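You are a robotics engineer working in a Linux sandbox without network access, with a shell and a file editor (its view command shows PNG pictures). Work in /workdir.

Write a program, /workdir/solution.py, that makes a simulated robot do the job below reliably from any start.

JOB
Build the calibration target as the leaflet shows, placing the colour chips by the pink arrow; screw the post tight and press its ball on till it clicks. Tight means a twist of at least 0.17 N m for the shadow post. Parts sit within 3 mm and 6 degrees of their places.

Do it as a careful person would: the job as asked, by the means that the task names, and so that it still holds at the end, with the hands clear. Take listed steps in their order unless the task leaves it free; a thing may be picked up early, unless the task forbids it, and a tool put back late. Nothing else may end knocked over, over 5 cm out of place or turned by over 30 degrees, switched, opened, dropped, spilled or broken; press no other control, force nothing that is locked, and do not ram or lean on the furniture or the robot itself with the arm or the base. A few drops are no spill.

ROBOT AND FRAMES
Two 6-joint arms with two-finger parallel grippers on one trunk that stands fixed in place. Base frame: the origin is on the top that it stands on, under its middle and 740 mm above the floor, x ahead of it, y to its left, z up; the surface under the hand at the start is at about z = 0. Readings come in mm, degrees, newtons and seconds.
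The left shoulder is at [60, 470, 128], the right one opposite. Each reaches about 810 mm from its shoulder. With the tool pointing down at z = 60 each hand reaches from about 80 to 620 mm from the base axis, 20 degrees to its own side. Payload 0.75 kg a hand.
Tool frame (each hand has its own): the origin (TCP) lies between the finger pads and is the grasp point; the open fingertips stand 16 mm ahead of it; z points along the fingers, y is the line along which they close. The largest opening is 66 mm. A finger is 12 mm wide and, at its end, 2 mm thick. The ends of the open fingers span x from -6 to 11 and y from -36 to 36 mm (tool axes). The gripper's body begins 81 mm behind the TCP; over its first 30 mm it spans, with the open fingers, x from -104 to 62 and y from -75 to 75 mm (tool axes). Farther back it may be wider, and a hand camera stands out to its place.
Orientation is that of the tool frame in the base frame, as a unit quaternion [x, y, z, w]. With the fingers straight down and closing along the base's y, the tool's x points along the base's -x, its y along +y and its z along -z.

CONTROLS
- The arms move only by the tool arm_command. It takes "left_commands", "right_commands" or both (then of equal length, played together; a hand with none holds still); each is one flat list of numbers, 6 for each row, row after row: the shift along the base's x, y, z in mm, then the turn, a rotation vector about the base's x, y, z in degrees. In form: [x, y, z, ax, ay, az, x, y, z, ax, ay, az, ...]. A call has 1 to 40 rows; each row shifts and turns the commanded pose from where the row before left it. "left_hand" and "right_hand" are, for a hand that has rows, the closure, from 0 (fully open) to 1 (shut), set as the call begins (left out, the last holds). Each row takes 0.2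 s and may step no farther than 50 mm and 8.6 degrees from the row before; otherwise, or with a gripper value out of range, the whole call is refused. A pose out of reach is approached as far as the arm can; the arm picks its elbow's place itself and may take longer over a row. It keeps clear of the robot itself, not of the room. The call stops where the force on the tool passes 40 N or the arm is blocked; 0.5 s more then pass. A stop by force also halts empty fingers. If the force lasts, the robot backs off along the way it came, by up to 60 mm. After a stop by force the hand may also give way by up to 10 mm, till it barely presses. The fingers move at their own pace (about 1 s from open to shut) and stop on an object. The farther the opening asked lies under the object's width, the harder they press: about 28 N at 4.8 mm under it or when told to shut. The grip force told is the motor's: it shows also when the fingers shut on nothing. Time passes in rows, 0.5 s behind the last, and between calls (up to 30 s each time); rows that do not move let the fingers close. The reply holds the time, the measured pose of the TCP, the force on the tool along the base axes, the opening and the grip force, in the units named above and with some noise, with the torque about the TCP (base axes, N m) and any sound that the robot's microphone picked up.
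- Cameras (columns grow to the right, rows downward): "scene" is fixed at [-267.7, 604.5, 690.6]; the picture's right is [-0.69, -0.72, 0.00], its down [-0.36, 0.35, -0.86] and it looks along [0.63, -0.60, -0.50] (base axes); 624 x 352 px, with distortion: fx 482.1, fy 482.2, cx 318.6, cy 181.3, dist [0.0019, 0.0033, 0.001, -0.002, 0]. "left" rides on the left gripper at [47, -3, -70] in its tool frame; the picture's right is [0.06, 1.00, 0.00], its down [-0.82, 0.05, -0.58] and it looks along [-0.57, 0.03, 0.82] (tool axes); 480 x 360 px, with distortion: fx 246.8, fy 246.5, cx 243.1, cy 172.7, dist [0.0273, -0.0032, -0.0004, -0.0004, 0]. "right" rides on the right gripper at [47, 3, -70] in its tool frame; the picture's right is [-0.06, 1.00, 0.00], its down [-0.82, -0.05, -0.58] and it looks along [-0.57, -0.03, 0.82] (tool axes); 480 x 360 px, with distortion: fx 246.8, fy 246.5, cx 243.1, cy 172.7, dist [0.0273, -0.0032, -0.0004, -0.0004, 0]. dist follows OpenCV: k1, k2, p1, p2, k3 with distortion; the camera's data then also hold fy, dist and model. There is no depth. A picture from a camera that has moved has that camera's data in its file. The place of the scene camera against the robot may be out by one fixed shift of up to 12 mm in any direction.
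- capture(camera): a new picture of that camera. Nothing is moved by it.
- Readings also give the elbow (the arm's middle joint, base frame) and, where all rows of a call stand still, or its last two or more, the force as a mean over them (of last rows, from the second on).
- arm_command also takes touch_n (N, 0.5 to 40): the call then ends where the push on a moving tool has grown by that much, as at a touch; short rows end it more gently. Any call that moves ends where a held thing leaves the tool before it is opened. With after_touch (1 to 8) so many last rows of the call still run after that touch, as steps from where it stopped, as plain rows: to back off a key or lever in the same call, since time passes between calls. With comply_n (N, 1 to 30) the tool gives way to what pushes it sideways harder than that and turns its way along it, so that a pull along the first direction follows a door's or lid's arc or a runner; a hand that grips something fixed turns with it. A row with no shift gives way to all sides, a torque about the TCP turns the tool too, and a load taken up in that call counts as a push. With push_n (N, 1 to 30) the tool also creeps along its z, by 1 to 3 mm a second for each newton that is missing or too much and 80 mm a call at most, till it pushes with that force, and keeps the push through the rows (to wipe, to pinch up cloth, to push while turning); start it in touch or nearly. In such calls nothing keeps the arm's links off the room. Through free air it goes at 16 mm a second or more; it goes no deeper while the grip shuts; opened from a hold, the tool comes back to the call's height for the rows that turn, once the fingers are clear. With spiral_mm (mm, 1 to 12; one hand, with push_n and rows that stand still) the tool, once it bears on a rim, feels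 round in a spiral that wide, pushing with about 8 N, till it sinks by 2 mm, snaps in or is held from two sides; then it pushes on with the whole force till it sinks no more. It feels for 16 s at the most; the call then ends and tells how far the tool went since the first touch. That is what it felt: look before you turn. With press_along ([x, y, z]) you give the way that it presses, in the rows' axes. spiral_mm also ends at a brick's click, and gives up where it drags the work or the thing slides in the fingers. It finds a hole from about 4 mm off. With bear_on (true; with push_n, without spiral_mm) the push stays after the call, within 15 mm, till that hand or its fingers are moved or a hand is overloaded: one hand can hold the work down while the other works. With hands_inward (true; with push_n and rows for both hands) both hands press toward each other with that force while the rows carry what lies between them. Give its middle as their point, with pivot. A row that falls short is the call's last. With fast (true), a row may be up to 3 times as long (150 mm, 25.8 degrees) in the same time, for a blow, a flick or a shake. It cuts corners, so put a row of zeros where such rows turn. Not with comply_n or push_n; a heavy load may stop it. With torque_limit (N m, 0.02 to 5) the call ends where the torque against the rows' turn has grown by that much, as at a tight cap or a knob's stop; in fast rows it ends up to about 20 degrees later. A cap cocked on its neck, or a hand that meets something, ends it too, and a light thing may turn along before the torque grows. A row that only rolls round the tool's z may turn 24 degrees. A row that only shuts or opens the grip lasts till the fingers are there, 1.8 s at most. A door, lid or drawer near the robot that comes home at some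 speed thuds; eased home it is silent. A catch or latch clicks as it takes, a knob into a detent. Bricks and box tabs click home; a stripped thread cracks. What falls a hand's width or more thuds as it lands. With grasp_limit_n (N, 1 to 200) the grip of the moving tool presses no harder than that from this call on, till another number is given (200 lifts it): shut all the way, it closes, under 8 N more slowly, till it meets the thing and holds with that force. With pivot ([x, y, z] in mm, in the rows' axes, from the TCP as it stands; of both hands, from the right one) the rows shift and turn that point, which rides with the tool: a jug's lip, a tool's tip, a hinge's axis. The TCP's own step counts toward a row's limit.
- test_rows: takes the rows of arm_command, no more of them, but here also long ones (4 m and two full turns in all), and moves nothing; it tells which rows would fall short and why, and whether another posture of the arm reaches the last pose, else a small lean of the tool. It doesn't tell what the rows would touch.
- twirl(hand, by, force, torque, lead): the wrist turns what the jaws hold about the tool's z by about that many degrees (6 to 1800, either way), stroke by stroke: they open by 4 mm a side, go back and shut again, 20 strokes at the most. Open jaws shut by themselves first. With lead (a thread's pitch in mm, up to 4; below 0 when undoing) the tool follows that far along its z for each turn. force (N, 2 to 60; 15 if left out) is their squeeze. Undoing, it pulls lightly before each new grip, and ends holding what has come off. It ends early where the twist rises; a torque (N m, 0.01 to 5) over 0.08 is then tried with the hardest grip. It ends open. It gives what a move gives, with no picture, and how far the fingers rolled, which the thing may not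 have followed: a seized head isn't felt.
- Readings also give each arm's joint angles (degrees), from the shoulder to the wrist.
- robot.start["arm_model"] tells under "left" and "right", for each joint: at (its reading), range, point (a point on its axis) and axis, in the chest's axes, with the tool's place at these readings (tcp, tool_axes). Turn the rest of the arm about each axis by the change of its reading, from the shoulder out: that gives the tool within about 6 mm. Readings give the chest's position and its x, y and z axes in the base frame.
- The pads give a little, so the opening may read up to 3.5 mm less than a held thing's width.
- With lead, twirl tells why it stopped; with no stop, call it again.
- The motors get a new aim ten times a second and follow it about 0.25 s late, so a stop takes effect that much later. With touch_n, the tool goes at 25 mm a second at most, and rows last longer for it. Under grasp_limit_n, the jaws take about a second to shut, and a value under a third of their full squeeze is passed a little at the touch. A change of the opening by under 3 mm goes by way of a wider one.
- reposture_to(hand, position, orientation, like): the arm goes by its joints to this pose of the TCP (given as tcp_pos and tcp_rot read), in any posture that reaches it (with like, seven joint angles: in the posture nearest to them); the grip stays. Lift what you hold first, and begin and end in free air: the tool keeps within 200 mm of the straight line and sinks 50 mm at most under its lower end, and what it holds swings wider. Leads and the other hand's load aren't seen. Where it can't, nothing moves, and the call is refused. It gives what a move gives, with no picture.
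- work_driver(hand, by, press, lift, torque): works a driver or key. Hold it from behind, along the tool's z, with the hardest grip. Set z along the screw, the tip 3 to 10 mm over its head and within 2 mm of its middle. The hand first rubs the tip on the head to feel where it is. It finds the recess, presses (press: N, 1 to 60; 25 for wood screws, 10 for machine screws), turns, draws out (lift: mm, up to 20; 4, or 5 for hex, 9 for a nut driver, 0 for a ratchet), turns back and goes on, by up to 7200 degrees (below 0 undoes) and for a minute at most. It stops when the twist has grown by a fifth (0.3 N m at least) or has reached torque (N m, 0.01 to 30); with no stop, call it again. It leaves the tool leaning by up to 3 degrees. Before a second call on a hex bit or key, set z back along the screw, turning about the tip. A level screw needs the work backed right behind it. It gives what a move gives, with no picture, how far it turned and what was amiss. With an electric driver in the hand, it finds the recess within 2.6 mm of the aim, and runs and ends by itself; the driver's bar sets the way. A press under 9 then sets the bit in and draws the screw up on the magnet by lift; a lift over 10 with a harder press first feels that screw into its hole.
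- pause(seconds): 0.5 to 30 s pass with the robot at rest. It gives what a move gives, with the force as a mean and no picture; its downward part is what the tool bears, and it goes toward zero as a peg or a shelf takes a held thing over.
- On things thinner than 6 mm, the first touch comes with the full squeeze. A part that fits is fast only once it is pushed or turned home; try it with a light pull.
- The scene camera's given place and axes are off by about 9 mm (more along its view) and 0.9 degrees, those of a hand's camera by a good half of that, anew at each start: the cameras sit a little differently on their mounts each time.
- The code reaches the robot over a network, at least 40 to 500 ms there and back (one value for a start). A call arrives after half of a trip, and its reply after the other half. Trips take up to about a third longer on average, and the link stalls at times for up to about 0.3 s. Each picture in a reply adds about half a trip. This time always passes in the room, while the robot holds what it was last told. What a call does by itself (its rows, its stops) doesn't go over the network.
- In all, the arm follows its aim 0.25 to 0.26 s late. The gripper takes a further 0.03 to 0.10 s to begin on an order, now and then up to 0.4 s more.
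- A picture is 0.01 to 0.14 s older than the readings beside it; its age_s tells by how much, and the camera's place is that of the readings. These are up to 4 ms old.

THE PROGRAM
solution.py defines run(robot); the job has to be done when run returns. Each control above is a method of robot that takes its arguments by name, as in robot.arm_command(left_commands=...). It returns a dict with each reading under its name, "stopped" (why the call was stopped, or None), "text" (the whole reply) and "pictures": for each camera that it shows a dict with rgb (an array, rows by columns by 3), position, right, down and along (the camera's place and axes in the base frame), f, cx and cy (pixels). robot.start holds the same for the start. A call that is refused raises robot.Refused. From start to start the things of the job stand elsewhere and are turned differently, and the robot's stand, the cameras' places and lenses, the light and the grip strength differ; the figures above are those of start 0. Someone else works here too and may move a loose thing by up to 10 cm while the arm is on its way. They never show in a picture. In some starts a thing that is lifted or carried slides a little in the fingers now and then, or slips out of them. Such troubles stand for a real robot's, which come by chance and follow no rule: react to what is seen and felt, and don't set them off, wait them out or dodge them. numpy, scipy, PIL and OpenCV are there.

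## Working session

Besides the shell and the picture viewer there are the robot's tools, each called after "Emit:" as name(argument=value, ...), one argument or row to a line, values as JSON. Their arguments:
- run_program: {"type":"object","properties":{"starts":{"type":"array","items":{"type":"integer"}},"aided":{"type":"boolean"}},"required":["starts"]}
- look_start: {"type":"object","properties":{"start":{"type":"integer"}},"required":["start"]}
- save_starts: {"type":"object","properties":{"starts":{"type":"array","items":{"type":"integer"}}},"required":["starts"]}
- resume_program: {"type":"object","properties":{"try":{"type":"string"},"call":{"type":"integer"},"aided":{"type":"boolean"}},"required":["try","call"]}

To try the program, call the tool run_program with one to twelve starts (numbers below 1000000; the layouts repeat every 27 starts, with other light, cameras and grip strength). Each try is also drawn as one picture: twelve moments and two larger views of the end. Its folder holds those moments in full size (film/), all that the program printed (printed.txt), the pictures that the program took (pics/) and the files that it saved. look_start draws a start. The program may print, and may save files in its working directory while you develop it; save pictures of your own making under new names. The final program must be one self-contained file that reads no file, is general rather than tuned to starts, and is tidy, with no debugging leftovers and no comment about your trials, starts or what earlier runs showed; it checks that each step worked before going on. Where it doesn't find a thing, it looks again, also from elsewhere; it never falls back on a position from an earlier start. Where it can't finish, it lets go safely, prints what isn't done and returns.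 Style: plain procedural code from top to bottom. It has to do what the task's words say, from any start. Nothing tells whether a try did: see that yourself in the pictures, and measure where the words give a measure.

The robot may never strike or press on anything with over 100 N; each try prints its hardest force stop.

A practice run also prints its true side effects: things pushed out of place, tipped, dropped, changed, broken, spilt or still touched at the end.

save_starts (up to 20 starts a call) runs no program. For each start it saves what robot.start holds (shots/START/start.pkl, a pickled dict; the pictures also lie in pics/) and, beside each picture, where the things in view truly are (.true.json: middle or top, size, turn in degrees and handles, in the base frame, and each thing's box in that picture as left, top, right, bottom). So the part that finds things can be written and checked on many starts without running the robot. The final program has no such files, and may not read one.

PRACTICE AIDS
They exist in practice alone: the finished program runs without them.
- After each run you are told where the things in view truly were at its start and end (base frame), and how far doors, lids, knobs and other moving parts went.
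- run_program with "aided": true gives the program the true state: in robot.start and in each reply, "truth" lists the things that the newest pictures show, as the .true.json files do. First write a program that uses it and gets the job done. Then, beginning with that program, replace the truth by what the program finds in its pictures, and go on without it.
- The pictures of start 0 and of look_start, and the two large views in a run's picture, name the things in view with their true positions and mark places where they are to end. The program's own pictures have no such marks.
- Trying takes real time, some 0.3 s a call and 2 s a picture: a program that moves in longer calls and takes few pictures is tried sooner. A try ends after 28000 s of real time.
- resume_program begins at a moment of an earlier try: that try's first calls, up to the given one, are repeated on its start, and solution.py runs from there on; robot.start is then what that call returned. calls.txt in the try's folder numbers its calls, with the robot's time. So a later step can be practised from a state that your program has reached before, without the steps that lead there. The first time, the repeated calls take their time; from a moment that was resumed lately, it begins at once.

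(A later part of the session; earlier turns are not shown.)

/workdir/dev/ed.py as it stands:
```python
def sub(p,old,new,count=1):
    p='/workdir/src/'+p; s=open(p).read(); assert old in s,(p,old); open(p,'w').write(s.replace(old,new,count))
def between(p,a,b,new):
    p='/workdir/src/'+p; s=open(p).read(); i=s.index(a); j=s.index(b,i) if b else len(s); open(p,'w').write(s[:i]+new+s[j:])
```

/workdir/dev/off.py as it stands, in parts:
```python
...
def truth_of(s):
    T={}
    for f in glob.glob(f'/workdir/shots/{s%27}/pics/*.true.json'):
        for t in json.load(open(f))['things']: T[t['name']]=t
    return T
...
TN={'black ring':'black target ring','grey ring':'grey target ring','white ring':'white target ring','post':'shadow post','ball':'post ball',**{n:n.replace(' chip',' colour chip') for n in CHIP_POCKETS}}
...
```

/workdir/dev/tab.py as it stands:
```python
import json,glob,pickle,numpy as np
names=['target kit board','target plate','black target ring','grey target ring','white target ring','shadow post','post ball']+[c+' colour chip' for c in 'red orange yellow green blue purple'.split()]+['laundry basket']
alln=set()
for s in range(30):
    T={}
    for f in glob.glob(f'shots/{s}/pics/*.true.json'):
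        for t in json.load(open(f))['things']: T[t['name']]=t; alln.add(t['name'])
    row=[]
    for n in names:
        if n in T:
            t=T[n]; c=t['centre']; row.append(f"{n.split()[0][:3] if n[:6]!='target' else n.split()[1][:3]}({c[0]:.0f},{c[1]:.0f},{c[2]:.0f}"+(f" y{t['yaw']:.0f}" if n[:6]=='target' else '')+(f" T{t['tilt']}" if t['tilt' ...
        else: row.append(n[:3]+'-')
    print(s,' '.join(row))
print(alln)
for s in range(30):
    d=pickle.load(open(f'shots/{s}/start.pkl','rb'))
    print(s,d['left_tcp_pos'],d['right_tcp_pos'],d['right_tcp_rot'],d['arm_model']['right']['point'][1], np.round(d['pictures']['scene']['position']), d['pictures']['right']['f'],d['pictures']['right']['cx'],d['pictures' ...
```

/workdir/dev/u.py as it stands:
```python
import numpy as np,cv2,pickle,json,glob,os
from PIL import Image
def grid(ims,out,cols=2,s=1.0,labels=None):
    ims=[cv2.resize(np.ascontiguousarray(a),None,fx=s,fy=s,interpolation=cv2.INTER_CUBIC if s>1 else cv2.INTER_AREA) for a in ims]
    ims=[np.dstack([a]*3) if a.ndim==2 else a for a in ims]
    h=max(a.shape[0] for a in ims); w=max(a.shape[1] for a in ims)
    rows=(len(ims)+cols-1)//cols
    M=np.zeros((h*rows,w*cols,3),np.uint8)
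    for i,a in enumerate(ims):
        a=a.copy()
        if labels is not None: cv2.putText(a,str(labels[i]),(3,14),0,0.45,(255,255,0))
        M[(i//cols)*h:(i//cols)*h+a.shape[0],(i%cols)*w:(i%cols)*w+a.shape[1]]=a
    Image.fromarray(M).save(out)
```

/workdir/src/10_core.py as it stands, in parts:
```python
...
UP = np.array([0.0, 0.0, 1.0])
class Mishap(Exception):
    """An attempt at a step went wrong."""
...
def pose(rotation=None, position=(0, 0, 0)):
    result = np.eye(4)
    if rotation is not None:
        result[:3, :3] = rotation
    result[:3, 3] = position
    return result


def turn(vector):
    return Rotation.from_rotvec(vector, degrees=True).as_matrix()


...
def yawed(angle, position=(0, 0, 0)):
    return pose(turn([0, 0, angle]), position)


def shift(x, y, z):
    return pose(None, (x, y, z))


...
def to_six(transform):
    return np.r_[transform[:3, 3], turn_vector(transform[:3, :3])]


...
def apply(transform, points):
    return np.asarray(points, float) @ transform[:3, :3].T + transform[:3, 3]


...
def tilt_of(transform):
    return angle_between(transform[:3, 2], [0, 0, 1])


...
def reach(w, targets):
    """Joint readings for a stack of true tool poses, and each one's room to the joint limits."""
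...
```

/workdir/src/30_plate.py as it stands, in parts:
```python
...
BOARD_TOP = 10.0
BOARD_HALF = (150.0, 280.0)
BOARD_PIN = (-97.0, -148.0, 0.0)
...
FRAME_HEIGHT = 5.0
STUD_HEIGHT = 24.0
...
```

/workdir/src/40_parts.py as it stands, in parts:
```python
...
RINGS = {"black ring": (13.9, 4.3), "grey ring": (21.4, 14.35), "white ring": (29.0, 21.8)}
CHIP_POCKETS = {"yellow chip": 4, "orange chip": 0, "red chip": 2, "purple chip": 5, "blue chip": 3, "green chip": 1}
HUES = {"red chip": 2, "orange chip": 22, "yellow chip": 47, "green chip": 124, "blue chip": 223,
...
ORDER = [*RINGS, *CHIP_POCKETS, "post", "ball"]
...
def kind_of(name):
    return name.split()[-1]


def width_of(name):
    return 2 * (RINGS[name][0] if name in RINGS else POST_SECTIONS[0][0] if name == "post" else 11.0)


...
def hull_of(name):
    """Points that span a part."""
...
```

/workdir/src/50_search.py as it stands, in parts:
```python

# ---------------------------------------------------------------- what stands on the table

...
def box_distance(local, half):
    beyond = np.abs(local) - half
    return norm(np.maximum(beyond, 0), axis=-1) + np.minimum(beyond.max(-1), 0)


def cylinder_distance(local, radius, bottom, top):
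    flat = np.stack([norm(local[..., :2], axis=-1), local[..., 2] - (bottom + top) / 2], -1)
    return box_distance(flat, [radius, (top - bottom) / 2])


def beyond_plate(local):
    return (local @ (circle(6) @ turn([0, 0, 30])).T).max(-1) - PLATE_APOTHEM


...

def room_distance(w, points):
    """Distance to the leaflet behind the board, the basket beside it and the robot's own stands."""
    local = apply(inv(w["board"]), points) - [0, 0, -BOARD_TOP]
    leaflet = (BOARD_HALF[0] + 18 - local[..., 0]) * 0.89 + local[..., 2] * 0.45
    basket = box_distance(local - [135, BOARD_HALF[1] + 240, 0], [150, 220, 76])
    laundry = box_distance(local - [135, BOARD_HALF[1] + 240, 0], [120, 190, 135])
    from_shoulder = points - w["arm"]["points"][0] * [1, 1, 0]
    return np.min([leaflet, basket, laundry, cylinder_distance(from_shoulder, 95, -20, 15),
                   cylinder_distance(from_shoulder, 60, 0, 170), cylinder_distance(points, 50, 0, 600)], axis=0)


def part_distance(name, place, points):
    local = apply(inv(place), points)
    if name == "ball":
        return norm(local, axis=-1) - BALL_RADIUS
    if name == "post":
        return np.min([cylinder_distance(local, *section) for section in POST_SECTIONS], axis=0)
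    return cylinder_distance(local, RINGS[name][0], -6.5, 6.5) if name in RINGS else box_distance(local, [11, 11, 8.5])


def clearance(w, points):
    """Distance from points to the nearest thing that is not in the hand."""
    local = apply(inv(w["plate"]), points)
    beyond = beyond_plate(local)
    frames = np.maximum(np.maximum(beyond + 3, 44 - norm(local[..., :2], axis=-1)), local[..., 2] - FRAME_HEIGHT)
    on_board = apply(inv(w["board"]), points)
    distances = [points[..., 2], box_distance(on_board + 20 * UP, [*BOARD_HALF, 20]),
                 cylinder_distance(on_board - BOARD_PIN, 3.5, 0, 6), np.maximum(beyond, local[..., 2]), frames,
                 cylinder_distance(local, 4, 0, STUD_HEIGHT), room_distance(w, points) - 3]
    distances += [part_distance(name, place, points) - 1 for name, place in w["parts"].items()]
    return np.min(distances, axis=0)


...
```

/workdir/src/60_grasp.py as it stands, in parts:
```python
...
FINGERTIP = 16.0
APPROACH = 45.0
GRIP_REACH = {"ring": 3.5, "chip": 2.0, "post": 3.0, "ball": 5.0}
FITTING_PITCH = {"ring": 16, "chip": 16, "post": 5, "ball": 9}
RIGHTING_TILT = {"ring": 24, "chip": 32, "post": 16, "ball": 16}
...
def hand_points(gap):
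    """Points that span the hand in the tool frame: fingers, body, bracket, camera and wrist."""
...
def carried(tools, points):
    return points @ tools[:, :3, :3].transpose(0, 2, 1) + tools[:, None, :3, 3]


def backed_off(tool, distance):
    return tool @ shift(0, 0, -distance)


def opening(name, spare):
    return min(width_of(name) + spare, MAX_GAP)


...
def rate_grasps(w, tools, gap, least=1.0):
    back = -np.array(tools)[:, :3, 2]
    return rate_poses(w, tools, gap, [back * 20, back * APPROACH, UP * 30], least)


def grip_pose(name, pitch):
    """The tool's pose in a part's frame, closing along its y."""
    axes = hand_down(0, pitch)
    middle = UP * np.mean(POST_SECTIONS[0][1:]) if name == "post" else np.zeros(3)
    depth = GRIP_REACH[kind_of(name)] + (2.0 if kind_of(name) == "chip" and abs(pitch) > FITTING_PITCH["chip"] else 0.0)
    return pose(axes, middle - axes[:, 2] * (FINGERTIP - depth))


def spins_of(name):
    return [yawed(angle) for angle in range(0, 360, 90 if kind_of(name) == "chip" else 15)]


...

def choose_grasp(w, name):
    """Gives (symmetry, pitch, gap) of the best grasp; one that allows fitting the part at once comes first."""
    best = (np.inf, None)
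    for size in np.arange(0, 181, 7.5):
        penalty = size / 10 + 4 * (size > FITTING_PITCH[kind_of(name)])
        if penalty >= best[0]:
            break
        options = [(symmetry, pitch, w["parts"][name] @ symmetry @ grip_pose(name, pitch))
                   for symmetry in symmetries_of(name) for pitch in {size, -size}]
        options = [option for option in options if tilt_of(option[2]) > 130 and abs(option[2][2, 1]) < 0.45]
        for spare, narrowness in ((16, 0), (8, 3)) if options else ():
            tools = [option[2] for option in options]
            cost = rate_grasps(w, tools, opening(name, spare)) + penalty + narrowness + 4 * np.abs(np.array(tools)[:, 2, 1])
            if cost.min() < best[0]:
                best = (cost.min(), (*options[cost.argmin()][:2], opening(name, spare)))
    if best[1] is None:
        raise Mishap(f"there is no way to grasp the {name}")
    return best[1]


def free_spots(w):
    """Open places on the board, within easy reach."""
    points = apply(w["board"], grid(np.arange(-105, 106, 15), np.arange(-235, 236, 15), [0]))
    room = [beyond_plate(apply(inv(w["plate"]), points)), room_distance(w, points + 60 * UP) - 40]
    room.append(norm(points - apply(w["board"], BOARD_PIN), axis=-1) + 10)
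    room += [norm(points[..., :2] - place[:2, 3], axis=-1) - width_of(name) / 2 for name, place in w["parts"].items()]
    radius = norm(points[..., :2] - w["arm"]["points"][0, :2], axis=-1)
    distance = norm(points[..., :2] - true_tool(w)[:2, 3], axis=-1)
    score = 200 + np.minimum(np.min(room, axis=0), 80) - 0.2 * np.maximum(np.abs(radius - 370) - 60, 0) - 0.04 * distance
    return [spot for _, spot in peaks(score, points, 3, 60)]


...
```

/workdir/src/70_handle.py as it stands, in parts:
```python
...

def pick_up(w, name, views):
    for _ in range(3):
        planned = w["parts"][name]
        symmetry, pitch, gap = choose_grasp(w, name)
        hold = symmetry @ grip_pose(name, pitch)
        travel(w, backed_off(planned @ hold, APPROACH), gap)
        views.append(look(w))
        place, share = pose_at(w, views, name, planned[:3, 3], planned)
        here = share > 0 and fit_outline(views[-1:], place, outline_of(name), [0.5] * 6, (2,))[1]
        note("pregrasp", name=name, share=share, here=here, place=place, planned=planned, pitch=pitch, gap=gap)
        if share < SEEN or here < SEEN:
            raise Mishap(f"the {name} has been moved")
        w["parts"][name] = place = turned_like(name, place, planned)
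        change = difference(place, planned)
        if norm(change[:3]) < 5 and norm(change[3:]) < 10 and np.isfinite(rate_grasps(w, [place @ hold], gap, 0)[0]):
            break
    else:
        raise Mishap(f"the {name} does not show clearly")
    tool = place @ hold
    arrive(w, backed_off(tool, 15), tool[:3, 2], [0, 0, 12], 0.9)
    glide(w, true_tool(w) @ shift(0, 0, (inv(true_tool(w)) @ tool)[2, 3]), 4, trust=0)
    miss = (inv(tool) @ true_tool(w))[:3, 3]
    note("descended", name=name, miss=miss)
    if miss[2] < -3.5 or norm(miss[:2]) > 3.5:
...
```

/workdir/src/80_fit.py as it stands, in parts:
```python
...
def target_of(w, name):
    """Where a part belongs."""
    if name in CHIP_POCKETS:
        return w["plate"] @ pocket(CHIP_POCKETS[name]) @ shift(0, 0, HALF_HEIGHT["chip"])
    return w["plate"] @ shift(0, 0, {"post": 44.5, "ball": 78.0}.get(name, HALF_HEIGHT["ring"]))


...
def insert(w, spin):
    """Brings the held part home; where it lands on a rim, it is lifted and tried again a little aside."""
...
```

View /workdir/dev/a.png

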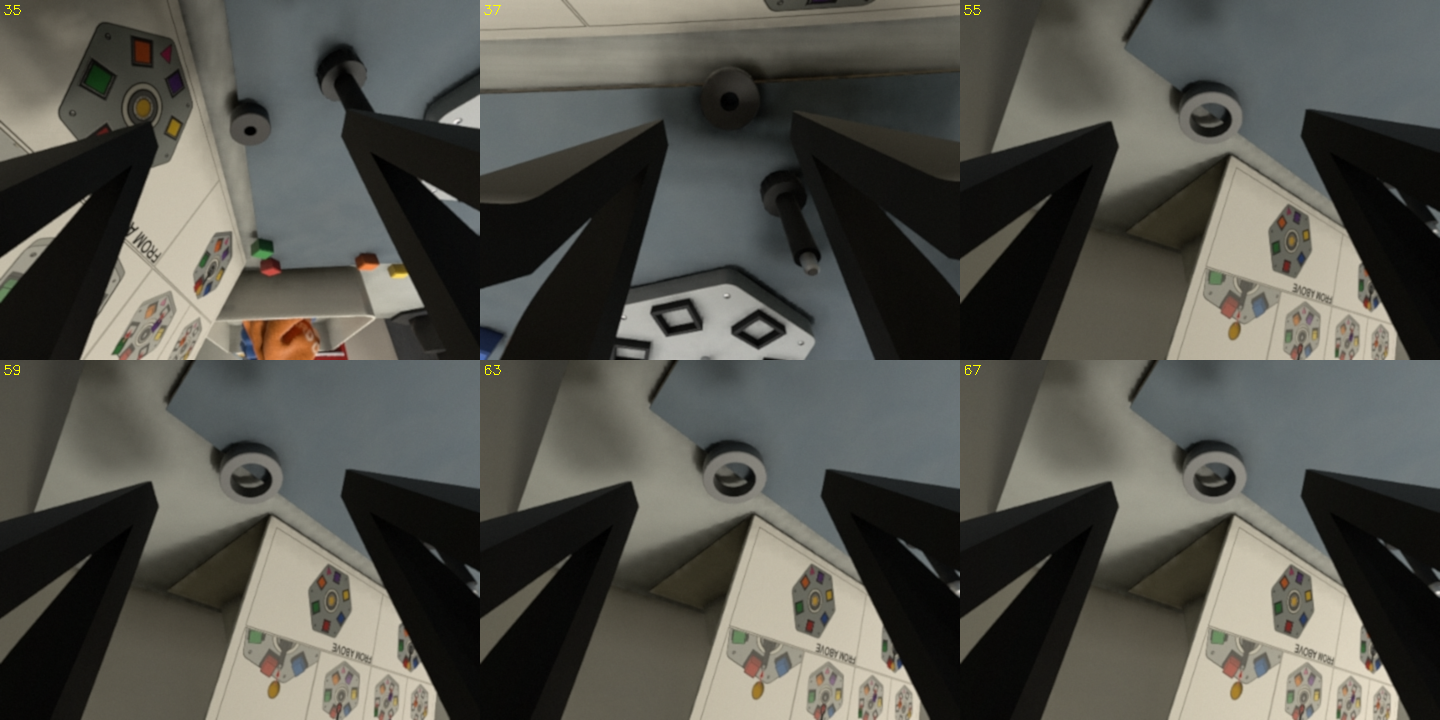

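```bash
cd /workdir; python3 dev/tab.py | head -28 | cut -c1-330; python3 - <<'E'
import json,glob
for s in (0,1,2,3,7,12):
  for f in glob.glob(f'shots/{s}/pics/*.true.json'):
    for t in json.load(open(f))['things']:
        if 'leaf' in t['name'] or ('board' in t['name'] and 'scene' in f): print(s,t)
E
```

```text
0 kit(360,-232,8 y-90) pla(297,-223,30 y165) bla(504,-250,17) gre(508,-447,17) whi(331,-518,15 T18) sha(449,-279,42) pos(411,-497,20) red(497,12,19) ora(360,12,19) yel(288,87,9) gre(506,-52,19) blu(311,-35,19) pur(230,-29,19) lau(490,288,38)
1 kit(360,-232,8 y-90) pla(371,-252,30 y164) bla(235,-533,7) gre(152,-186,7) whi(456,-446,17) sha(211,-353,42) pos(196,-451,10) red(382,-3,19) ora(296,76,9) yel(254,88,9) gre(443,-40,19) blu(330,-31,19) pur(193,-17,11 T90) lau(490,288,38)
2 kit(360,-232,8 y-90) pla(272,-187,30 y68) bla(478,-358,17) gre(338,-524,13 T18) whi(254,-490,17) sha(340,-385,42) pos(318,-341,20) red(339,37,19) ora(311,83,9) yel(191,44,9) gre(428,-100,19) blu(247,-28,19) pur(166,-28,9) lau(490,288,38)
3 kit(360,-232,8 y-90) pla(360,-187,30 y-90) bla(326,-439,17) gre(460,-518,14 T23) whi(256,-370,17) sha(418,-423,42) pos(285,-486,20) red(430,13,19) ora(385,2,19) yel(267,45,19) gre(467,-33,19) blu(299,-45,19) pur(195,-66,9) lau(490,288,38)
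4 kit(360,-232,8 y-90) pla(392,-188,30 y-159) bla(328,-519,13 T34) gre(195,-366,12 T17) whi(408,-399,17) sha(501,-495,42) pos(474,-362,20) red(402,39,19) ora(336,-7,19) yel(232,-21,19) gre(430,-47,19) blu(386,-52,19) pur(243,-102,19) lau(490,288,38)
5 kit(360,-232,8 y-90) pla(360,-187,30 y-90) bla(204,-228,13 T36) gre(107,-327,7) whi(471,-383,17) sha(386,-335,42) pos(186,-122,10) red(411,36,19) ora(329,5,19) yel(243,45,19) gre(430,-47,19) blu(350,-47,19) pur(216,-32,19) lau(490,287,38)
6 kit(360,-232,8 y-90) pla(360,-187,30 y-90) bla(341,-404,17) gre(483,-353,17) whi(395,-497,17) sha(406,-331,42) pos(178,-136,10) red(366,1,19) ora(322,18,19) yel(229,69,9) gre(413,-39,19) blu(280,-33,19) pur(190,-88,11 T90) lau(490,288,38)
7 kit(360,-232,8 y-90) pla(360,-187,30 y-90) bla(491,-464,17) gre(163,-372,7) whi(272,-381,17) sha(333,-540,32) pos(184,-425,10) red(481,-21,19) ora(347,29,19) yel(297,100,9) gre(401,-40,19) blu(350,-47,19) pur(270,-47,19) lau(490,287,38)
8 kit(360,-232,8 y-90) pla(384,-262,30 y157) bla(204,-200,14 T40) gre(142,-298,7) whi(497,-443,17) sha(304,-511,42) pos(240,-486,20) red(430,13,19) ora(336,35,19) yel(299,106,9) gre(471,-21,19) blu(337,-77,19) pur(242,-41,19) lau(490,287,38)
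9 kit(357,-247,8 y-90) pla(357,-202,30 y-90) bla(248,-472,17) gre(298,-381,17) whi(468,-420,17) sha(211,-390,42) pos(173,-145,10) red(482,28,19) ora(305,112,9) yel(241,73,9) gre(460,-48,19) blu(374,5,19) pur(199,-42,15 T34) lau(490,288,38)
10 kit(360,-232,8 y-90) pla(360,-187,30 y-90) bla(305,-446,17) gre(478,-467,17) whi(216,-457,17) sha(281,-493,42) pos(444,-398,20) red(436,42,19) ora(302,58,14 T30) yel(232,24,19) gre(426,-26,19) blu(248,-38,19) pur(176,-61,9) lau(490,288,38)
11 kit(354,-235,8 y-92) pla(355,-190,30 y-92) bla(486,-411,17) gre(188,-186,12 T16) whi(368,-500,17) sha(373,-380,42) pos(226,-392,20) red(492,10,19) ora(310,23,19) yel(247,66,9) gre(395,-36,19) blu(350,-49,19) pur(222,-13,19) lau(490,288,38)
12 kit(360,-232,8 y-90) pla(297,-222,30 y71) bla(497,-342,17) gre(402,-402,17) whi(297,-525,13 T14) sha(222,-456,42) pos(412,-544,10 T146) red(396,43,19) ora(312,95,9) yel(208,64,9) gre(490,-4,19) blu(350,-47,19) pur(273,-3,19) lau(490,287,38)
13 kit(360,-232,8 y-90) pla(394,-194,30 y136) bla(135,-171,7) gre(203,-247,14 T22) whi(452,-413,17) sha(493,-488,42) pos(254,-458,20) red(488,-25,19) ora(355,-7,19) yel(257,110,9) gre(430,-47,19) blu(350,-47,19) pur(270,-47,19) lau(490,288,38)
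14 kit(356,-233,8 y-91) pla(180,-245,26 y24 T5) bla(460,-144,17) gre(486,-300,17) whi(399,-413,17) sha(372,-178,42) pos(412,-314,20) red(397,-27,19) ora(350,13,19) yel(308,1,19) gre(500,-104,19) blu(349,-47,19) pur(279,-83,19) lau(490,287,38)
15 kit(360,-232,8 y-90) pla(360,-187,30 y-90) bla(498,-453,17) gre(205,-162,15 T24) whi(322,-401,17) sha(245,-448,42) pos(392,-499,20) red(505,15,19) ora(389,-29,19) yel(309,4,19) gre(430,-47,19) blu(350,-47,19) pur(270,-47,19) lau(490,288,38)
16 kit(360,-232,8 y-90) pla(360,-187,30 y-90) bla(434,-523,12 T25) gre(497,-367,17) whi(137,-326,7) sha(234,-483,42) pos(182,-79,10) red(443,-3,19) ora(277,67,9) yel(249,21,19) gre(430,-47,19) blu(350,-47,19) pur(212,-127,19) lau(490,287,38)
17 kit(360,-232,8 y-90) pla(360,-187,30 y-90) bla(327,-540,7) gre(281,-354,17) whi(189,-312,12 T12) sha(352,-398,42) pos(280,-442,20) red(426,33,19) ora(350,13,19) yel(226,68,11 T90) gre(430,-47,19) blu(375,-35,19) pur(335,-27,19) lau(490,287,38)
18 kit(355,-233,8 y-90) pla(355,-188,30 y-90) bla(199,-292,14 T39) gre(305,-507,17) whi(272,-347,17) sha(486,-384,42) pos(455,-508,20) red(425,34,19) ora(347,36,19) yel(230,73,11 T90) gre(426,-49,19) blu(237,-44,19) pur(168,-5,9) lau(490,287,38)
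19 kit(360,-232,8 y-90) pla(360,-187,30 y-90) bla(303,-536,7) gre(356,-464,17) whi(480,-447,17) sha(194,-236,32) pos(179,-394,10) red(410,32,19) ora(350,13,19) yel(231,83,9) gre(490,-7,19) blu(377,-32,19) pur(307,-40,19) lau(490,288,38)
20 kit(360,-232,8 y-90) pla(309,-217,30 y-88) bla(322,-402,17) gre(245,-469,17) whi(402,-495,17) sha(461,-328,42) pos(469,-430,20) red(430,13,19) ora(350,13,19) yel(308,36,19) gre(388,-3,19) blu(350,-47,19) pur(178,-13,9) lau(490,287,38)
21 kit(350,-243,8 y-90) pla(214,-204,30 y24) bla(474,-490,17) gre(439,-174,17) whi(211,-375,17) sha(232,-464,42) pos(363,-540,10) red(421,2,19) ora(314,84,9) yel(242,100,9) gre(398,-53,19) blu(302,-63,19) pur(184,-35,11 T90) lau(490,287,38)
22 kit(360,-232,8 y-90) pla(209,-203,28 y-132 T6) bla(202,-447,13 T32) gre(369,-393,17) whi(475,-434,17) sha(416,-532,32) pos(213,-352,20) red(447,18,19) ora(385,39,19) yel(265,85,9) gre(438,-99,19) blu(358,-24,19) pur(187,-36,11 T90) lau(490,287,38)
23 kit(360,-232,8 y-90) pla(360,-187,30 y-90) bla(503,-124,17) gre(207,-351,16 T28) whi(379,-466,17) sha(271,-342,42) pos(323,-405,20) red(356,33,19) ora(307,12,19) yel(190,50,9) gre(411,-31,19) blu(334,-37,19) pur(216,-75,19) lau(490,288,38)
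24 kit(360,-232,8 y-90) pla(360,-187,30 y-90) bla(292,-494,17) gre(392,-518,14 T23) whi(263,-386,17) sha(493,-463,42) pos(484,-333,20) red(486,15,19) ora(408,11,19) yel(273,60,14 T28) gre(430,-47,19) blu(323,-43,19) pur(217,-71,19) lau(490,287,38)
25 kit(360,-232,8 y-90) pla(360,-187,30 y-90) bla(469,-351,17) gre(174,-297,7) whi(397,-370,17) sha(254,-502,42) pos(217,-399,20) red(403,22,19) ora(312,-4,19) yel(294,45,19) gre(457,-31,19) blu(350,-47,19) pur(191,-46,9) lau(490,288,38)
26 kit(360,-232,8 y-90) pla(360,-187,30 y-90) bla(214,-277,17) gre(249,-506,17) whi(507,-479,17) sha(196,-345,32) pos(396,-501,20) red(433,-31,19) ora(360,26,19) yel(294,62,13 T35) gre(507,-75,19) blu(350,-47,19) pur(270,-47,19) lau(490,288,38)
27 kit(360,-232,8 y-90) pla(297,-223,30 y165) bla(504,-250,17) gre(508,-447,17) whi(331,-518,15 T18) sha(449,-279,42) pos(411,-497,20) red(497,12,19) ora(360,12,19) yel(288,87,9) gre(506,-52,19) blu(311,-35,19) pur(230,-29,19) lau(490,288,38)
0 {'name': 'target kit board', 'centre': [360.0, -232.0, 8.0], 'size': [560.0, 300.0, 16.0], 'yaw': -90.0, 'tilt': 0, 'foot_top_z': [0.0, 16.0], 'box': [288, 154, 498, 291]}
1 {'name': 'target kit board', 'centre': [360.0, -232.0, 8.0], 'size': [560.0, 300.0, 16.0], 'yaw': -90.0, 'tilt': 0, 'foot_top_z': [0.0, 16.0], 'box': [211, 137, 435, 301]}
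2 {'name': 'target kit board', 'centre': [360.0, -232.0, 8.0], 'size': [560.0, 300.0, 16.0], 'yaw': -90.0, 'tilt': 0, 'foot_top_z': [0.0, 16.0], 'box': [164, 109, 387, 292]}
3 {'name': 'target kit board', 'centre': [360.0, -232.0, 8.0], 'size': [560.0, 300.0, 16.0], 'yaw': -90.0, 'tilt': 0, 'foot_top_z': [0.0, 16.0], 'box': [181, 121, 386, 290]}
7 {'name': 'target kit board', 'centre': [360.0, -232.0, 8.0], 'size': [560.0, 300.0, 16.0], 'yaw': -90.0, 'tilt': 0, 'foot_top_z': [0.0, 16.0], 'box': [250, 102, 405, 242]}
12 {'name': 'target kit board', 'centre': [360.0, -232.0, 8.0], 'size': [560.0, 300.0, 16.0], 'yaw': -90.0, 'tilt': 0, 'foot_top_z': [0.0, 16.0], 'box': [208, 125, 427, 299]}Exception ignored on flushing sys.stdout:
BrokenPipeError: [Errno 32] Broken pipe
```

```bash
cd /workdir; python3 - <<'E'
import sys; sys.path.insert(0,'dev')
from ed import *
between('50_search.py','def room_distance','def part_distance','''def room_distance(w, points):
    """Distance to the leaflet behind the board, the wall, the basket and the robot's own stands."""
    local = apply(inv(w["board"]), points) - [0, 0, -BOARD_TOP]
    behind = BOARD_HALF[0] + 18 - local[..., 0]
    leaflet = np.maximum(behind * 0.89 + local[..., 2] * 0.45, -210 - local[..., 1])
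    basket = box_distance(local - [135, BOARD_HALF[1] + 240, 0], [150, 220, 76])
    laundry = box_distance(local - [135, BOARD_HALF[1] + 240, 0], [120, 190, 135])
    from_shoulder = points - w["arm"]["points"][0] * [1, 1, 0]
    return np.min([leaflet, behind + 160, basket, laundry, cylinder_distance(from_shoulder, 95, -20, 15),
                   cylinder_distance(from_shoulder, 60, 0, 170), cylinder_distance(points, 50, 0, 600)], axis=0)


''')
between('50_search.py','def clearance','# ------------','''def ground_distance(w, points):
    """Distance from points to the table, the board or the plate."""
    local = apply(inv(w["plate"]), points)
    beyond = beyond_plate(local)
    frames = np.maximum(np.maximum(beyond + 3, 44 - norm(local[..., :2], axis=-1)), local[..., 2] - FRAME_HEIGHT)
    on_board = apply(inv(w["board"]), points)
    return np.min([points[..., 2], box_distance(on_board + 20 * UP, [*BOARD_HALF, 20]),
                   cylinder_distance(on_board - BOARD_PIN, 3.5, 0, 6), np.maximum(beyond, local[..., 2]), frames,
                   cylinder_distance(local, 4, 0, STUD_HEIGHT)], axis=0)


def clearance(w, points):
    """Distance from points to the nearest thing that is not in the hand."""
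    return np.min([ground_distance(w, points), room_distance(w, points) - 3]
                  + [part_distance(name, place, points) - 1 for name, place in w["parts"].items()], axis=0)


''')
between('60_grasp.py','def choose_grasp','def free_spots','''def grounded(w, name):
    """The world with a part set on the ground, which is known less well than the part's own height."""
    sunk = -ground_distance(w, apply(w["parts"][name], hull_of(name))).min()
    return dict(w, parts={**w["parts"], name: shift(0, 0, np.clip(sunk, -1, 3)) @ w["parts"][name]})


def choose_grasp(w, name):
    """Gives (symmetry, pitch, gap) of the best grasp; one that allows fitting the part at once comes first."""
    w, best = grounded(w, name), (np.inf, None)
    for size in np.arange(0, 181, 7.5):
        penalty = size / 10 + 4 * (size > FITTING_PITCH[kind_of(name)])
        if penalty >= best[0]:
            break
        options = [(symmetry, pitch, w["parts"][name] @ symmetry @ grip_pose(name, pitch))
                   for symmetry in symmetries_of(name) for pitch in {size, -size}]
        options = [option for option in options if tilt_of(option[2]) > 130 and abs(option[2][2, 1]) < 0.45]
        for spare, least, narrowness in ((16, 1, 0), (8, 1, 3), (6, TIGHTEST, 15)) if options else ():
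            if penalty + narrowness < best[0]:
                tools = np.array([option[2] for option in options])
                cost = rate_grasps(w, tools, opening(name, spare), least) + penalty + narrowness + 4 * np.abs(tools[:, 2, 1])
                if cost.min() < best[0]:
                    best = (cost.min(), (*options[cost.argmin()][:2], opening(name, spare)))
    if best[1] is None:
        raise Mishap(f"there is no way to grasp the {name}")
    return best[1]


''')
sub('60_grasp.py','APPROACH = 45.0\n','APPROACH = 45.0\nTIGHTEST = -2.0\n')
sub('70_handle.py','''        if norm(change[:3]) < 5 and norm(change[3:]) < 10 and np.isfinite(rate_grasps(w, [place @ hold], gap, 0)[0]):
            break''','''        if norm(change[:3]) < 1.5 + attempt * 2 and norm(change[3:]) < 5 + attempt * 3:
            break
        still_clear = np.isfinite(rate_grasps(grounded(w, name), [grounded(w, name)["parts"][name] @ hold], gap, 0)[0])
        if norm(change[:3]) < 5 and norm(change[3:]) < 10 and still_clear:
            break''')
sub('70_handle.py','''def pick_up(w, name, views):
    for _ in range(3):''','''def pick_up(w, name, views):
    for attempt in range(3):''')
E
cat > dev/gt.py <<'E'
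"""offline: a grasp for each part of each layout"""
from off import *
import time
w0=pickle.load(open('/workdir/runs/028_start0/w_ready.pkl','rb'))
rng=np.random.default_rng(int(sys.argv[1]) if len(sys.argv)>1 else 0)
def world(s):
    T=truth_of(s); w=dict(w0,parts={},placed=[]); b=T['target kit board']; p=T['target plate']
    w['board']=yawed(b['yaw']+90,[*b['centre'][:2],10]); w['plate']=yawed(p['yaw'],[*p['centre'][:2],p['centre'][2]-4])
    for n in ORDER:
        t=T[TN[n]]; c=np.array(t['centre'],float); R=turn([0,0,t['yaw']])
        if t['tilt'] and t['tilt']<60:
            l=apply(inv(w['board']),c)[:2]; k=np.argmax(np.abs(l)-BOARD_HALF); out=np.zeros(3); out[k]=np.sign(l[k])
            R=turn(np.cross(UP,out)*t['tilt'])@R
        elif t['tilt']: R=R@turn([t['tilt'],0,0])
        if n=='ball': c[2]-=1
        w['parts'][n]=pose(R,c+rng.normal(size=3)*[.7,.7,.8]-[0,0,.5])
    return w
if __name__=='__main__':
  for s in range(27):
    w=world(s); out=[]; t=time.time()
    for n in ORDER:
        try: sym,p,g=choose_grasp(w,n); out.append(f'{n[:3]}:{p:.0f}'+('' if g-width_of(n)>8.1 or n=='white ring' and g==66 else f'/{g-width_of(n):.0f}'))
        except Mishap: out.append(f'{n[:3]}:XXX')
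        w['placed'].append(n); w['parts'][n]=target_of(w,n)
    print(s,' '.join(out),round(time.time()-t,1))
E
cd dev; python3 gt.py
```

```text
0 bla:-8 gre:-8 whi:0 yel:-38 ora:15 red:22 pur:0 blu:0 gre:22 pos:0 bal:0 1.7
1 bla:0 gre:0 whi:0 yel:15 ora:30 red:15 pur:60 blu:0 gre:8 pos:0 bal:-8 1.5
2 bla:0 gre:0 whi:0 yel:0 ora:XXX red:-15 pur:0 blu:0 gre:0 pos:0 bal:0 1.6
3 bla:0 gre:0 whi:0 yel:0 ora:8 red:-15 pur:0/8 blu:0 gre:15 pos:0 bal:0 1.4
4 bla:0 gre:-8 whi:0 yel:0 ora:0 red:-22 pur:0 blu:0 gre:8 pos:0 bal:0 1.2
5 bla:0 gre:0 whi:0 yel:0 ora:8 red:-15 pur:0 blu:0 gre:8 pos:0 bal:0 1.0
6 bla:0 gre:0 whi:0 yel:8 ora:0 red:15 pur:60 blu:0 gre:0 pos:0 bal:0 1.0
7 bla:0 gre:0 whi:0 yel:38/6 ora:-15 red:15 pur:0 blu:0 gre:0 pos:0 bal:-8 1.8
8 bla:0 gre:0 whi:0 yel:-30/8 ora:-8 red:-15 pur:0 blu:0 gre:15 pos:0 bal:0 1.2
9 bla:0 gre:0 whi:0 yel:8 ora:-38 red:-30 pur:-15 blu:15 gre:8 pos:0 bal:0 1.5
10 bla:0 gre:0 whi:0 yel:0 ora:-38 red:-22 pur:0 blu:0 gre:8 pos:0 bal:0 1.4
11 bla:-8 gre:0 whi:0 yel:-8/8 ora:0 red:-30 pur:0 blu:0 gre:0 pos:0 bal:0 1.4
12 bla:-8 gre:0 whi:0 yel:0 ora:XXX red:-22 pur:0 blu:0 gre:XXX pos:0 bal:105 2.6
13 bla:0 gre:0 whi:0 yel:15 ora:8 red:22 pur:0 blu:0 gre:8 pos:0 bal:0 1.3
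14 bla:0 gre:8 whi:0 yel:0 ora:15 red:0 pur:0 blu:0 gre:-8 pos:0 bal:0 1.1
15 bla:0 gre:0 whi:0 yel:0 ora:0 red:XXX pur:0 blu:0 gre:8 pos:0 bal:0 1.7
16 bla:0 gre:-8 whi:0 yel:0 ora:8/6 red:15 pur:0 blu:0 gre:8 pos:0 bal:0 1.4
17 bla:0 gre:0 whi:0 yel:-82/8 ora:15 red:-22 pur:0 blu:0 gre:8 pos:0 bal:0 1.5
18 bla:0 gre:0 whi:0 yel:68 ora:-15 red:-30 pur:0 blu:0 gre:0 pos:0 bal:0 1.2
19 bla:0 gre:0 whi:0 yel:8 ora:15 red:-30 pur:0 blu:0 gre:22 pos:0 bal:0 1.4
20 bla:0 gre:0 whi:0 yel:8 ora:15/8 red:-15 pur:0 blu:0 gre:8 pos:0 bal:0 1.0
21 bla:0 gre:0 whi:0 yel:15 ora:38/6 red:-15 pur:68 blu:0 gre:0 pos:0 bal:0 1.7
22 bla:-38 gre:0 whi:0 yel:15 ora:-38/8 red:-30 pur:-60 blu:0 gre:0 pos:0 bal:0 1.8
23 bla:-8 gre:-8 whi:0 yel:0 ora:0 red:-8 pur:0 blu:0 gre:8 pos:0 bal:0 1.3
24 bla:0 gre:0 whi:0 yel:30 ora:15 red:XXX pur:0 blu:0 gre:8 pos:0 bal:0 1.9
25 bla:0 gre:0 whi:0 yel:8 ora:0 red:-15 pur:0/8 blu:0 gre:15 pos:0 bal:0 1.4
26 bla:0 gre:0 whi:0 yel:38 ora:-8 red:8 pur:0 blu:0 gre:-15 pos:0 bal:0 1.0
```

```bash
cd /workdir/dev; cat > g10.py <<'E'
import sys; a=sys.argv[1:]; sys.argv=sys.argv[:1]
from gt import *
print(w0['arm']['range'].T, w0['arm']['points'])
for s,name in ((2,'orange chip'),(12,'orange chip'),(12,'green chip'),(15,'red chip'),(24,'red chip')):
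    w=world(s)
    for n in ORDER[:ORDER.index(name)]: w['placed'].append(n); w['parts'][n]=target_of(w,n)
    w=grounded(w,name)
    print(s,name,to_six(w['parts'][name]))
    for pitch in np.arange(-52.5,53,7.5):
        tools=np.array([w['parts'][name]@sp@grip_pose(name,pitch) for sp in spins_of(name)])
        pts=hand_points(opening(name,6)); margin=np.clip((FINGERTIP-pts[:,2])/8,0,6)
        out=[]
        for t in tools:
            ts=np.array([t,backed_off(t,20),backed_off(t,45),shift(0,0,30)@t]); q,room=reach(w,ts)
            if room.max()<-50: out.append('-'); continue
            cl=(clearance(w,carried(ts,pts))-margin); rd=room_distance(w,carried(ts,pts))-3-margin
            out.append(f'room {room.round()} cl {cl.min():.1f} rd {rd.min():.1f}')
        if any(o!='-' for o in out): print('  ',pitch,' | '.join(out))
E
python3 g10.py
```

```text
[[-175. -104.    2. -175. -105. -175.]
 [ 175.   70.  178.  175.  126.  175.]] [[  60.29 -469.88   79.9 ]
 [  60.29 -469.88  127.9 ]
 [  -3.   -493.9   426.2 ]
 [ 177.67 -425.33  477.7 ]
 [ 268.06 -390.99  503.5 ]
 [ 266.36 -391.69  398.8 ]]
2 orange chip [309.37  82.85   8.5    0.     0.   -12.  ]
   -52.5 - | - | room [-3. -4. -7. -4.] cl -23.4 rd 20.7 | room [-27. -28. -27. -10.] cl -26.2 rd 2.8
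   -45.0 - | - | room [-2. -4. -7. -5.] cl -5.3 rd 20.2 | room [3. 3. 4. 6.] cl -15.3 rd -0.5
   -37.5 - | - | room [-3. -5. -8. -6.] cl 0.1 rd 19.8 | room [12. 13. 14. 16.] cl -5.6 rd -4.0
   -30.0 - | - | room [ -5.  -7. -11. -10.] cl 0.1 rd 19.1 | room [17. 17. 17. 15.] cl -8.5 rd -8.5
   -22.5 - | - | room [ -8. -11. -18. -15.] cl 0.1 rd 11.3 | room [11. 11. 11. 11.] cl -13.6 rd -13.6
   -15.0 - | - | room [-14. -21. -99. -99.] cl 0.9 rd 5.7 | room [8. 8. 8. 8.] cl -15.0 rd -15.0
   -7.5 - | - | - | room [ 4.  3.  1. -0.] cl -16.6 rd -16.6
   7.5 - | room [ 4.  3.  1. -1.] cl -16.9 rd -16.9 | - | -
   15.0 room [-14. -21. -99. -99.] cl -8.1 rd -8.1 | room [20. 21. 21. 17.] cl -15.3 rd -15.3 | - | -
   22.5 room [ -8. -11. -18. -16.] cl -8.8 rd -8.8 | room [28. 31. 34. 29.] cl -13.8 rd -13.8 | - | -
   30.0 room [ -5.  -7. -11. -10.] cl 0.1 rd 8.8 | room [24. 25. 26. 28.] cl -8.4 rd -8.4 | - | -
   37.5 room [-3. -5. -8. -7.] cl -0.2 rd 22.2 | room [12. 13. 14. 16.] cl -6.6 rd -3.8 | - | -
   45.0 room [-2. -4. -7. -5.] cl -0.7 rd 22.3 | room [3. 4. 4. 6.] cl -11.3 rd 0.5 | - | -
   52.5 room [-3. -4. -7. -4.] cl -8.8 rd 22.5 | room [-27. -27. -27.  -9.] cl -18.8 rd 3.8 | - | -
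12 orange chip [311.78  96.02   9.07   0.     0.   -14.  ]
   -52.5 - | - | - | room [-25. -26. -27.  -3.] cl -25.3 rd -4.2
   -45.0 - | - | - | room [2. 3. 3. 6.] cl -14.7 rd -7.5
   -37.5 - | - | - | room [13. 14. 14. 17.] cl -11.0 rd -11.0
   -30.0 - | - | - | room [12. 12. 12. 11.] cl -13.8 rd -13.8
   -22.5 - | - | - | room [8. 8. 8. 7.] cl -15.6 rd -15.6
   -15.0 - | - | - | room [5. 5. 5. 5.] cl -16.5 rd -16.5
   -7.5 - | - | - | room [ -8.  -9. -12. -16.] cl -17.7 rd -17.7
   7.5 - | room [ -8.  -9. -12. -17.] cl -17.5 rd -17.5 | - | -
   15.0 - | room [13. 14. 15. 10.] cl -16.2 rd -16.2 | - | -
   22.5 - | room [25. 28. 30. 24.] cl -15.9 rd -15.9 | - | -
   30.0 - | room [26. 26. 28. 30.] cl -14.1 rd -14.1 | - | -
   37.5 - | room [13. 14. 15. 17.] cl -12.0 rd -12.0 | - | -
   45.0 - | room [3. 3. 3. 6.] cl -9.4 rd -7.4 | - | -
   52.5 - | room [-24. -26. -26.  -3.] cl -18.3 rd -4.1 | - | -
12 green chip [489.8  -2.9  18.5   0.    0.    1. ]
   -52.5 - | - | room [19. 20. 20. 22.] cl -23.4 rd -14.7 | room [15. 15. 15. 18.] cl -24.6 rd -24.6
   -45.0 - | - | room [21. 24. 28. 24.] cl -14.5 rd -14.5 | room [23. 26. 29. 25.] cl -19.0 rd -19.0
   -37.5 - | - | room [20. 23. 26. 19.] cl -14.0 rd -14.0 | room [22. 25. 28. 22.] cl -13.8 rd -13.8
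   -30.0 - | - | room [13. 15. 17. 11.] cl -3.5 rd -3.5 | room [16. 18. 19. 13.] cl -8.9 rd -8.9
   -22.5 - | - | room [ 3.  4.  5. -1.] cl 0.1 rd 6.0 | room [5. 6. 7. 1.] cl -4.5 rd -4.5
   -15.0 - | - | room [-19. -19. -26. -99.] cl 0.9 rd 8.5 | room [-14. -14. -16. -99.] cl 0.2 rd 0.2
   15.0 room [-19. -20. -99. -99.] cl 0.9 rd 8.5 | room [-14. -14. -16. -99.] cl 0.2 rd 0.2 | - | -
   22.5 room [ 3.  4.  5. -2.] cl 0.1 rd 6.0 | room [5. 6. 7. 1.] cl -4.5 rd -4.5 | - | -
   30.0 room [13. 15. 17. 11.] cl -3.5 rd -3.5 | room [16. 18. 19. 13.] cl -8.9 rd -8.9 | - | -
   37.5 room [20. 23. 25. 19.] cl -14.0 rd -14.0 | room [22. 25. 28. 22.] cl -13.8 rd -13.8 | - | -
   45.0 room [21. 24. 28. 24.] cl -14.5 rd -14.5 | room [23. 26. 29. 25.] cl -19.0 rd -19.0 | - | -
   52.5 room [20. 20. 20. 22.] cl -14.7 rd -14.7 | room [15. 15. 15. 18.] cl -24.6 rd -24.6 | - | -
15 red chip [505.49  14.47  18.64   0.     0.     5.  ]
   -52.5 - | - | room [19. 21. 21. 21.] cl -24.9 rd -24.9 | room [16. 19. 20. 19.] cl -44.1 rd -44.1
   -45.0 - | - | room [18. 21. 25. 19.] cl -25.3 rd -25.3 | room [15. 18. 21. 13.] cl -38.3 rd -38.3
   -37.5 - | - | room [13. 16. 19. 11.] cl -13.9 rd -13.9 | room [ 7. 10. 13.  5.] cl -32.7 rd -32.7
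   -30.0 - | - | room [ 2.  5.  8. -2.] cl -7.0 rd -7.0 | room [ -5.  -1.   1. -10.] cl -27.3 rd -27.3
   -22.5 - | - | room [-25. -16. -13. -99.] cl -6.7 rd -6.7 | -
   22.5 room [-99. -17. -13. -99.] cl -6.4 rd -6.4 | - | - | -
   30.0 room [ 2.  5.  8. -2.] cl -7.0 rd -7.0 | room [ -5.  -1.   1. -10.] cl -27.3 rd -27.3 | - | -
   37.5 room [13. 16. 19. 11.] cl -13.9 rd -13.9 | room [ 7. 10. 13.  5.] cl -32.7 rd -32.7 | - | -
   45.0 room [18. 21. 25. 19.] cl -25.3 rd -25.3 | room [15. 18. 21. 13.] cl -38.3 rd -38.3 | - | -
   52.5 room [19. 21. 21. 21.] cl -24.9 rd -24.9 | room [16. 19. 20. 19.] cl -44.1 rd -44.1 | - | -
24 red chip [485.92  14.44  18.5    0.     0.   -73.  ]
   -52.5 room [11. 14. 16. 10.] cl -50.8 rd -50.8 | - | - | room [14. 13. 13. 18.] cl -23.4 rd -6.4
   -45.0 room [ 7.  9. 11.  5.] cl -39.9 rd -39.9 | - | - | room [25. 27. 28. 28.] cl -8.4 rd -8.4
   -37.5 room [ 1.  3.  4. -2.] cl -28.3 rd -28.3 | - | - | room [24. 27. 31. 26.] cl -5.4 rd -5.4
   -30.0 room [-10.  -8.  -7. -17.] cl -21.2 rd -21.2 | - | - | room [18. 21. 24. 16.] cl -3.3 rd -3.3
   -22.5 - | - | - | room [ 6.  8. 10.  2.] cl -1.8 rd -1.8
   -15.0 - | - | - | room [-21. -18. -18. -99.] cl -2.7 rd -2.7
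   15.0 - | room [-23. -19. -19. -99.] cl -2.7 rd -2.7 | - | -
   22.5 - | room [ 6.  8. 10.  2.] cl -1.5 rd -1.5 | - | -
   30.0 - | room [18. 21. 23. 16.] cl -3.3 rd -3.3 | room [-10.  -8.  -7. -17.] cl -21.2 rd -21.2 | -
   37.5 - | room [24. 27. 31. 26.] cl -5.4 rd -5.4 | room [ 1.  3.  4. -2.] cl -28.0 rd -28.0 | -
   45.0 - | room [25. 27. 28. 28.] cl -8.4 rd -8.4 | room [ 7.  9. 11.  5.] cl -34.7 rd -34.7 | -
   52.5 - | room [14. 13. 13. 19.] cl -8.8 rd -6.4 | room [12. 14. 16. 10.] cl -41.4 rd -41.4 | -
```

```bash
cd /workdir; python3 - <<'E'
import json,glob
for s in (0,9,12,21):
  seen=set()
  for f in glob.glob(f'shots/{s}/pics/*.true.json'):
    for t in json.load(open(f))['things']:
        if ('laun' in t['name'] or 'shirt' in t['name']) and t['name'] not in seen: seen.add(t['name']); print(s,{k:v for k,v in t.items() if k!='box'})
E
python3 - <<'E'
import sys; sys.path.insert(0,'/workdir/dev')
from off import *
ims=[np.array(Image.open(f).convert('RGB')) for f in ['/workdir/shots/12/pics/'+x for x in sorted(os.listdir('/workdir/shots/12/pics')) if x.endswith('png')]]
print([i.shape for i in ims])
fs=sorted(glob.glob('/workdir/runs/028_start20/film/*')); print(fs)
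ims=[cv2.resize(np.array(Image.open(f).convert('RGB')),None,fx=1.5,fy=1.5,interpolation=cv2.INTER_CUBIC) for f in (fs[7],fs[8],fs[1],fs[-1])]
montage(ims,'/workdir/dev/a.png',2,1.0,None)
E
```

```text
0 {'name': 'blue t-shirt', 'centre': [508.0, 408.0, 39.0], 'corners': [[385.0, 391.0, 9.0], [479.0, 294.0, 7.0], [594.0, 460.0, 66.0], [510.0, 503.0, 39.0]], 'top_z': 108.0, 'own_corners': [[569.0, 434.0, 5.0], [518.0, 386.0, 5.0], [401.0, 419.0, 5.0], [484.0, 448.0, 5.0]], 'lies_open': 0.17, 'neck': [492.0, 429.0, 82.0]}
0 {'name': 'laundry basket', 'centre': [490.0, 288.0, 38.0], 'size': [290.0, 440.0, 75.0], 'yaw': -180.0, 'tilt': 0, 'foot_top_z': [0.0, 75.0]}
0 {'name': 'orange t-shirt', 'centre': [480.0, 189.0, 39.0], 'corners': [[395.0, 228.0, 14.0], [412.0, 80.0, 8.0], [580.0, 161.0, 10.0], [543.0, 291.0, 12.0]], 'top_z': 132.0, 'own_corners': [[475.0, 108.0, 6.0], [457.0, 184.0, 5.0], [578.0, 206.0, 5.0], [407.0, 128.0, 7.0]], 'lies_open': 0.17, 'neck': [533.0, 281.0, 6.0]}
9 {'name': 'blue t-shirt', 'centre': [508.0, 408.0, 39.0], 'corners': [[385.0, 391.0, 9.0], [479.0, 294.0, 7.0], [594.0, 460.0, 66.0], [510.0, 503.0, 39.0]], 'top_z': 108.0, 'own_corners': [[569.0, 434.0, 5.0], [518.0, 386.0, 5.0], [401.0, 419.0, 5.0], [484.0, 448.0, 5.0]], 'lies_open': 0.17, 'neck': [492.0, 429.0, 82.0]}
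9 {'name': 'laundry basket', 'centre': [490.0, 288.0, 38.0], 'size': [290.0, 440.0, 75.0], 'yaw': -180.0, 'tilt': 0, 'foot_top_z': [0.0, 75.0]}
9 {'name': 'orange t-shirt', 'centre': [480.0, 189.0, 39.0], 'corners': [[395.0, 228.0, 14.0], [412.0, 80.0, 8.0], [580.0, 161.0, 10.0], [543.0, 291.0, 12.0]], 'top_z': 132.0, 'own_corners': [[475.0, 108.0, 6.0], [457.0, 184.0, 5.0], [578.0, 206.0, 5.0], [407.0, 128.0, 7.0]], 'lies_open': 0.17, 'neck': [533.0, 281.0, 6.0]}
12 {'name': 'blue t-shirt', 'centre': [508.0, 408.0, 39.0], 'corners': [[385.0, 390.0, 9.0], [479.0, 294.0, 7.0], [594.0, 459.0, 66.0], [510.0, 503.0, 39.0]], 'top_z': 108.0, 'own_corners': [[569.0, 433.0, 5.0], [518.0, 386.0, 5.0], [401.0, 419.0, 5.0], [484.0, 448.0, 5.0]], 'lies_open': 0.17, 'neck': [492.0, 428.0, 82.0]}
12 {'name': 'laundry basket', 'centre': [490.0, 287.0, 38.0], 'size': [290.0, 440.0, 75.0], 'yaw': -180.0, 'tilt': 0, 'foot_top_z': [0.0, 75.0]}
12 {'name': 'orange t-shirt', 'centre': [480.0, 189.0, 39.0], 'corners': [[395.0, 227.0, 14.0], [412.0, 80.0, 8.0], [580.0, 161.0, 10.0], [544.0, 291.0, 12.0]], 'top_z': 132.0, 'own_corners': [[475.0, 108.0, 6.0], [457.0, 184.0, 5.0], [578.0, 205.0, 5.0], [407.0, 128.0, 7.0]], 'lies_open': 0.17, 'neck': [533.0, 281.0, 6.0]}
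21 {'name': 'blue t-shirt', 'centre': [508.0, 408.0, 39.0], 'corners': [[385.0, 390.0, 9.0], [479.0, 294.0, 7.0], [594.0, 459.0, 66.0], [510.0, 503.0, 39.0]], 'top_z': 108.0, 'own_corners': [[569.0, 433.0, 5.0], [518.0, 386.0, 5.0], [401.0, 419.0, 5.0], [484.0, 448.0, 5.0]], 'lies_open': 0.17, 'neck': [492.0, 428.0, 82.0]}
21 {'name': 'laundry basket', 'centre': [490.0, 287.0, 38.0], 'size': [290.0, 440.0, 75.0], 'yaw': -180.0, 'tilt': 0, 'foot_top_z': [0.0, 75.0]}
21 {'name': 'orange t-shirt', 'centre': [480.0, 189.0, 39.0], 'corners': [[395.0, 227.0, 14.0], [412.0, 80.0, 8.0], [580.0, 161.0, 10.0], [544.0, 291.0, 12.0]], 'top_z': 132.0, 'own_corners': [[475.0, 108.0, 6.0], [457.0, 184.0, 5.0], [578.0, 205.0, 5.0], [407.0, 128.0, 7.0]], 'lies_open': 0.17, 'neck': [533.0, 281.0, 6.0]}
[(360, 480, 3), (360, 480, 3), (352, 624, 3)]
['/workdir/runs/028_start20/film/00_0s.png', '/workdir/runs/028_start20/film/01_28s.png', '/workdir/runs/028_start20/film/02_77s.png', '/workdir/runs/028_start20/film/03_100s.png', '/workdir/runs/028_start20/film/04_128s.png', '/workdir/runs/028_start20/film/05_164s.png', '/workdir/runs/028_start20/film/06_220s.png', '/workdir/runs/028_start20/film/07_275s.png', '/workdir/runs/028_start20/film/08_340s.png', '/workdir/runs/028_start20/film/09_425s.png', '/workdir/runs/028_start20/film/10_573s.png', '/workdir/runs/028_start20/film/11_696s.png']
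```

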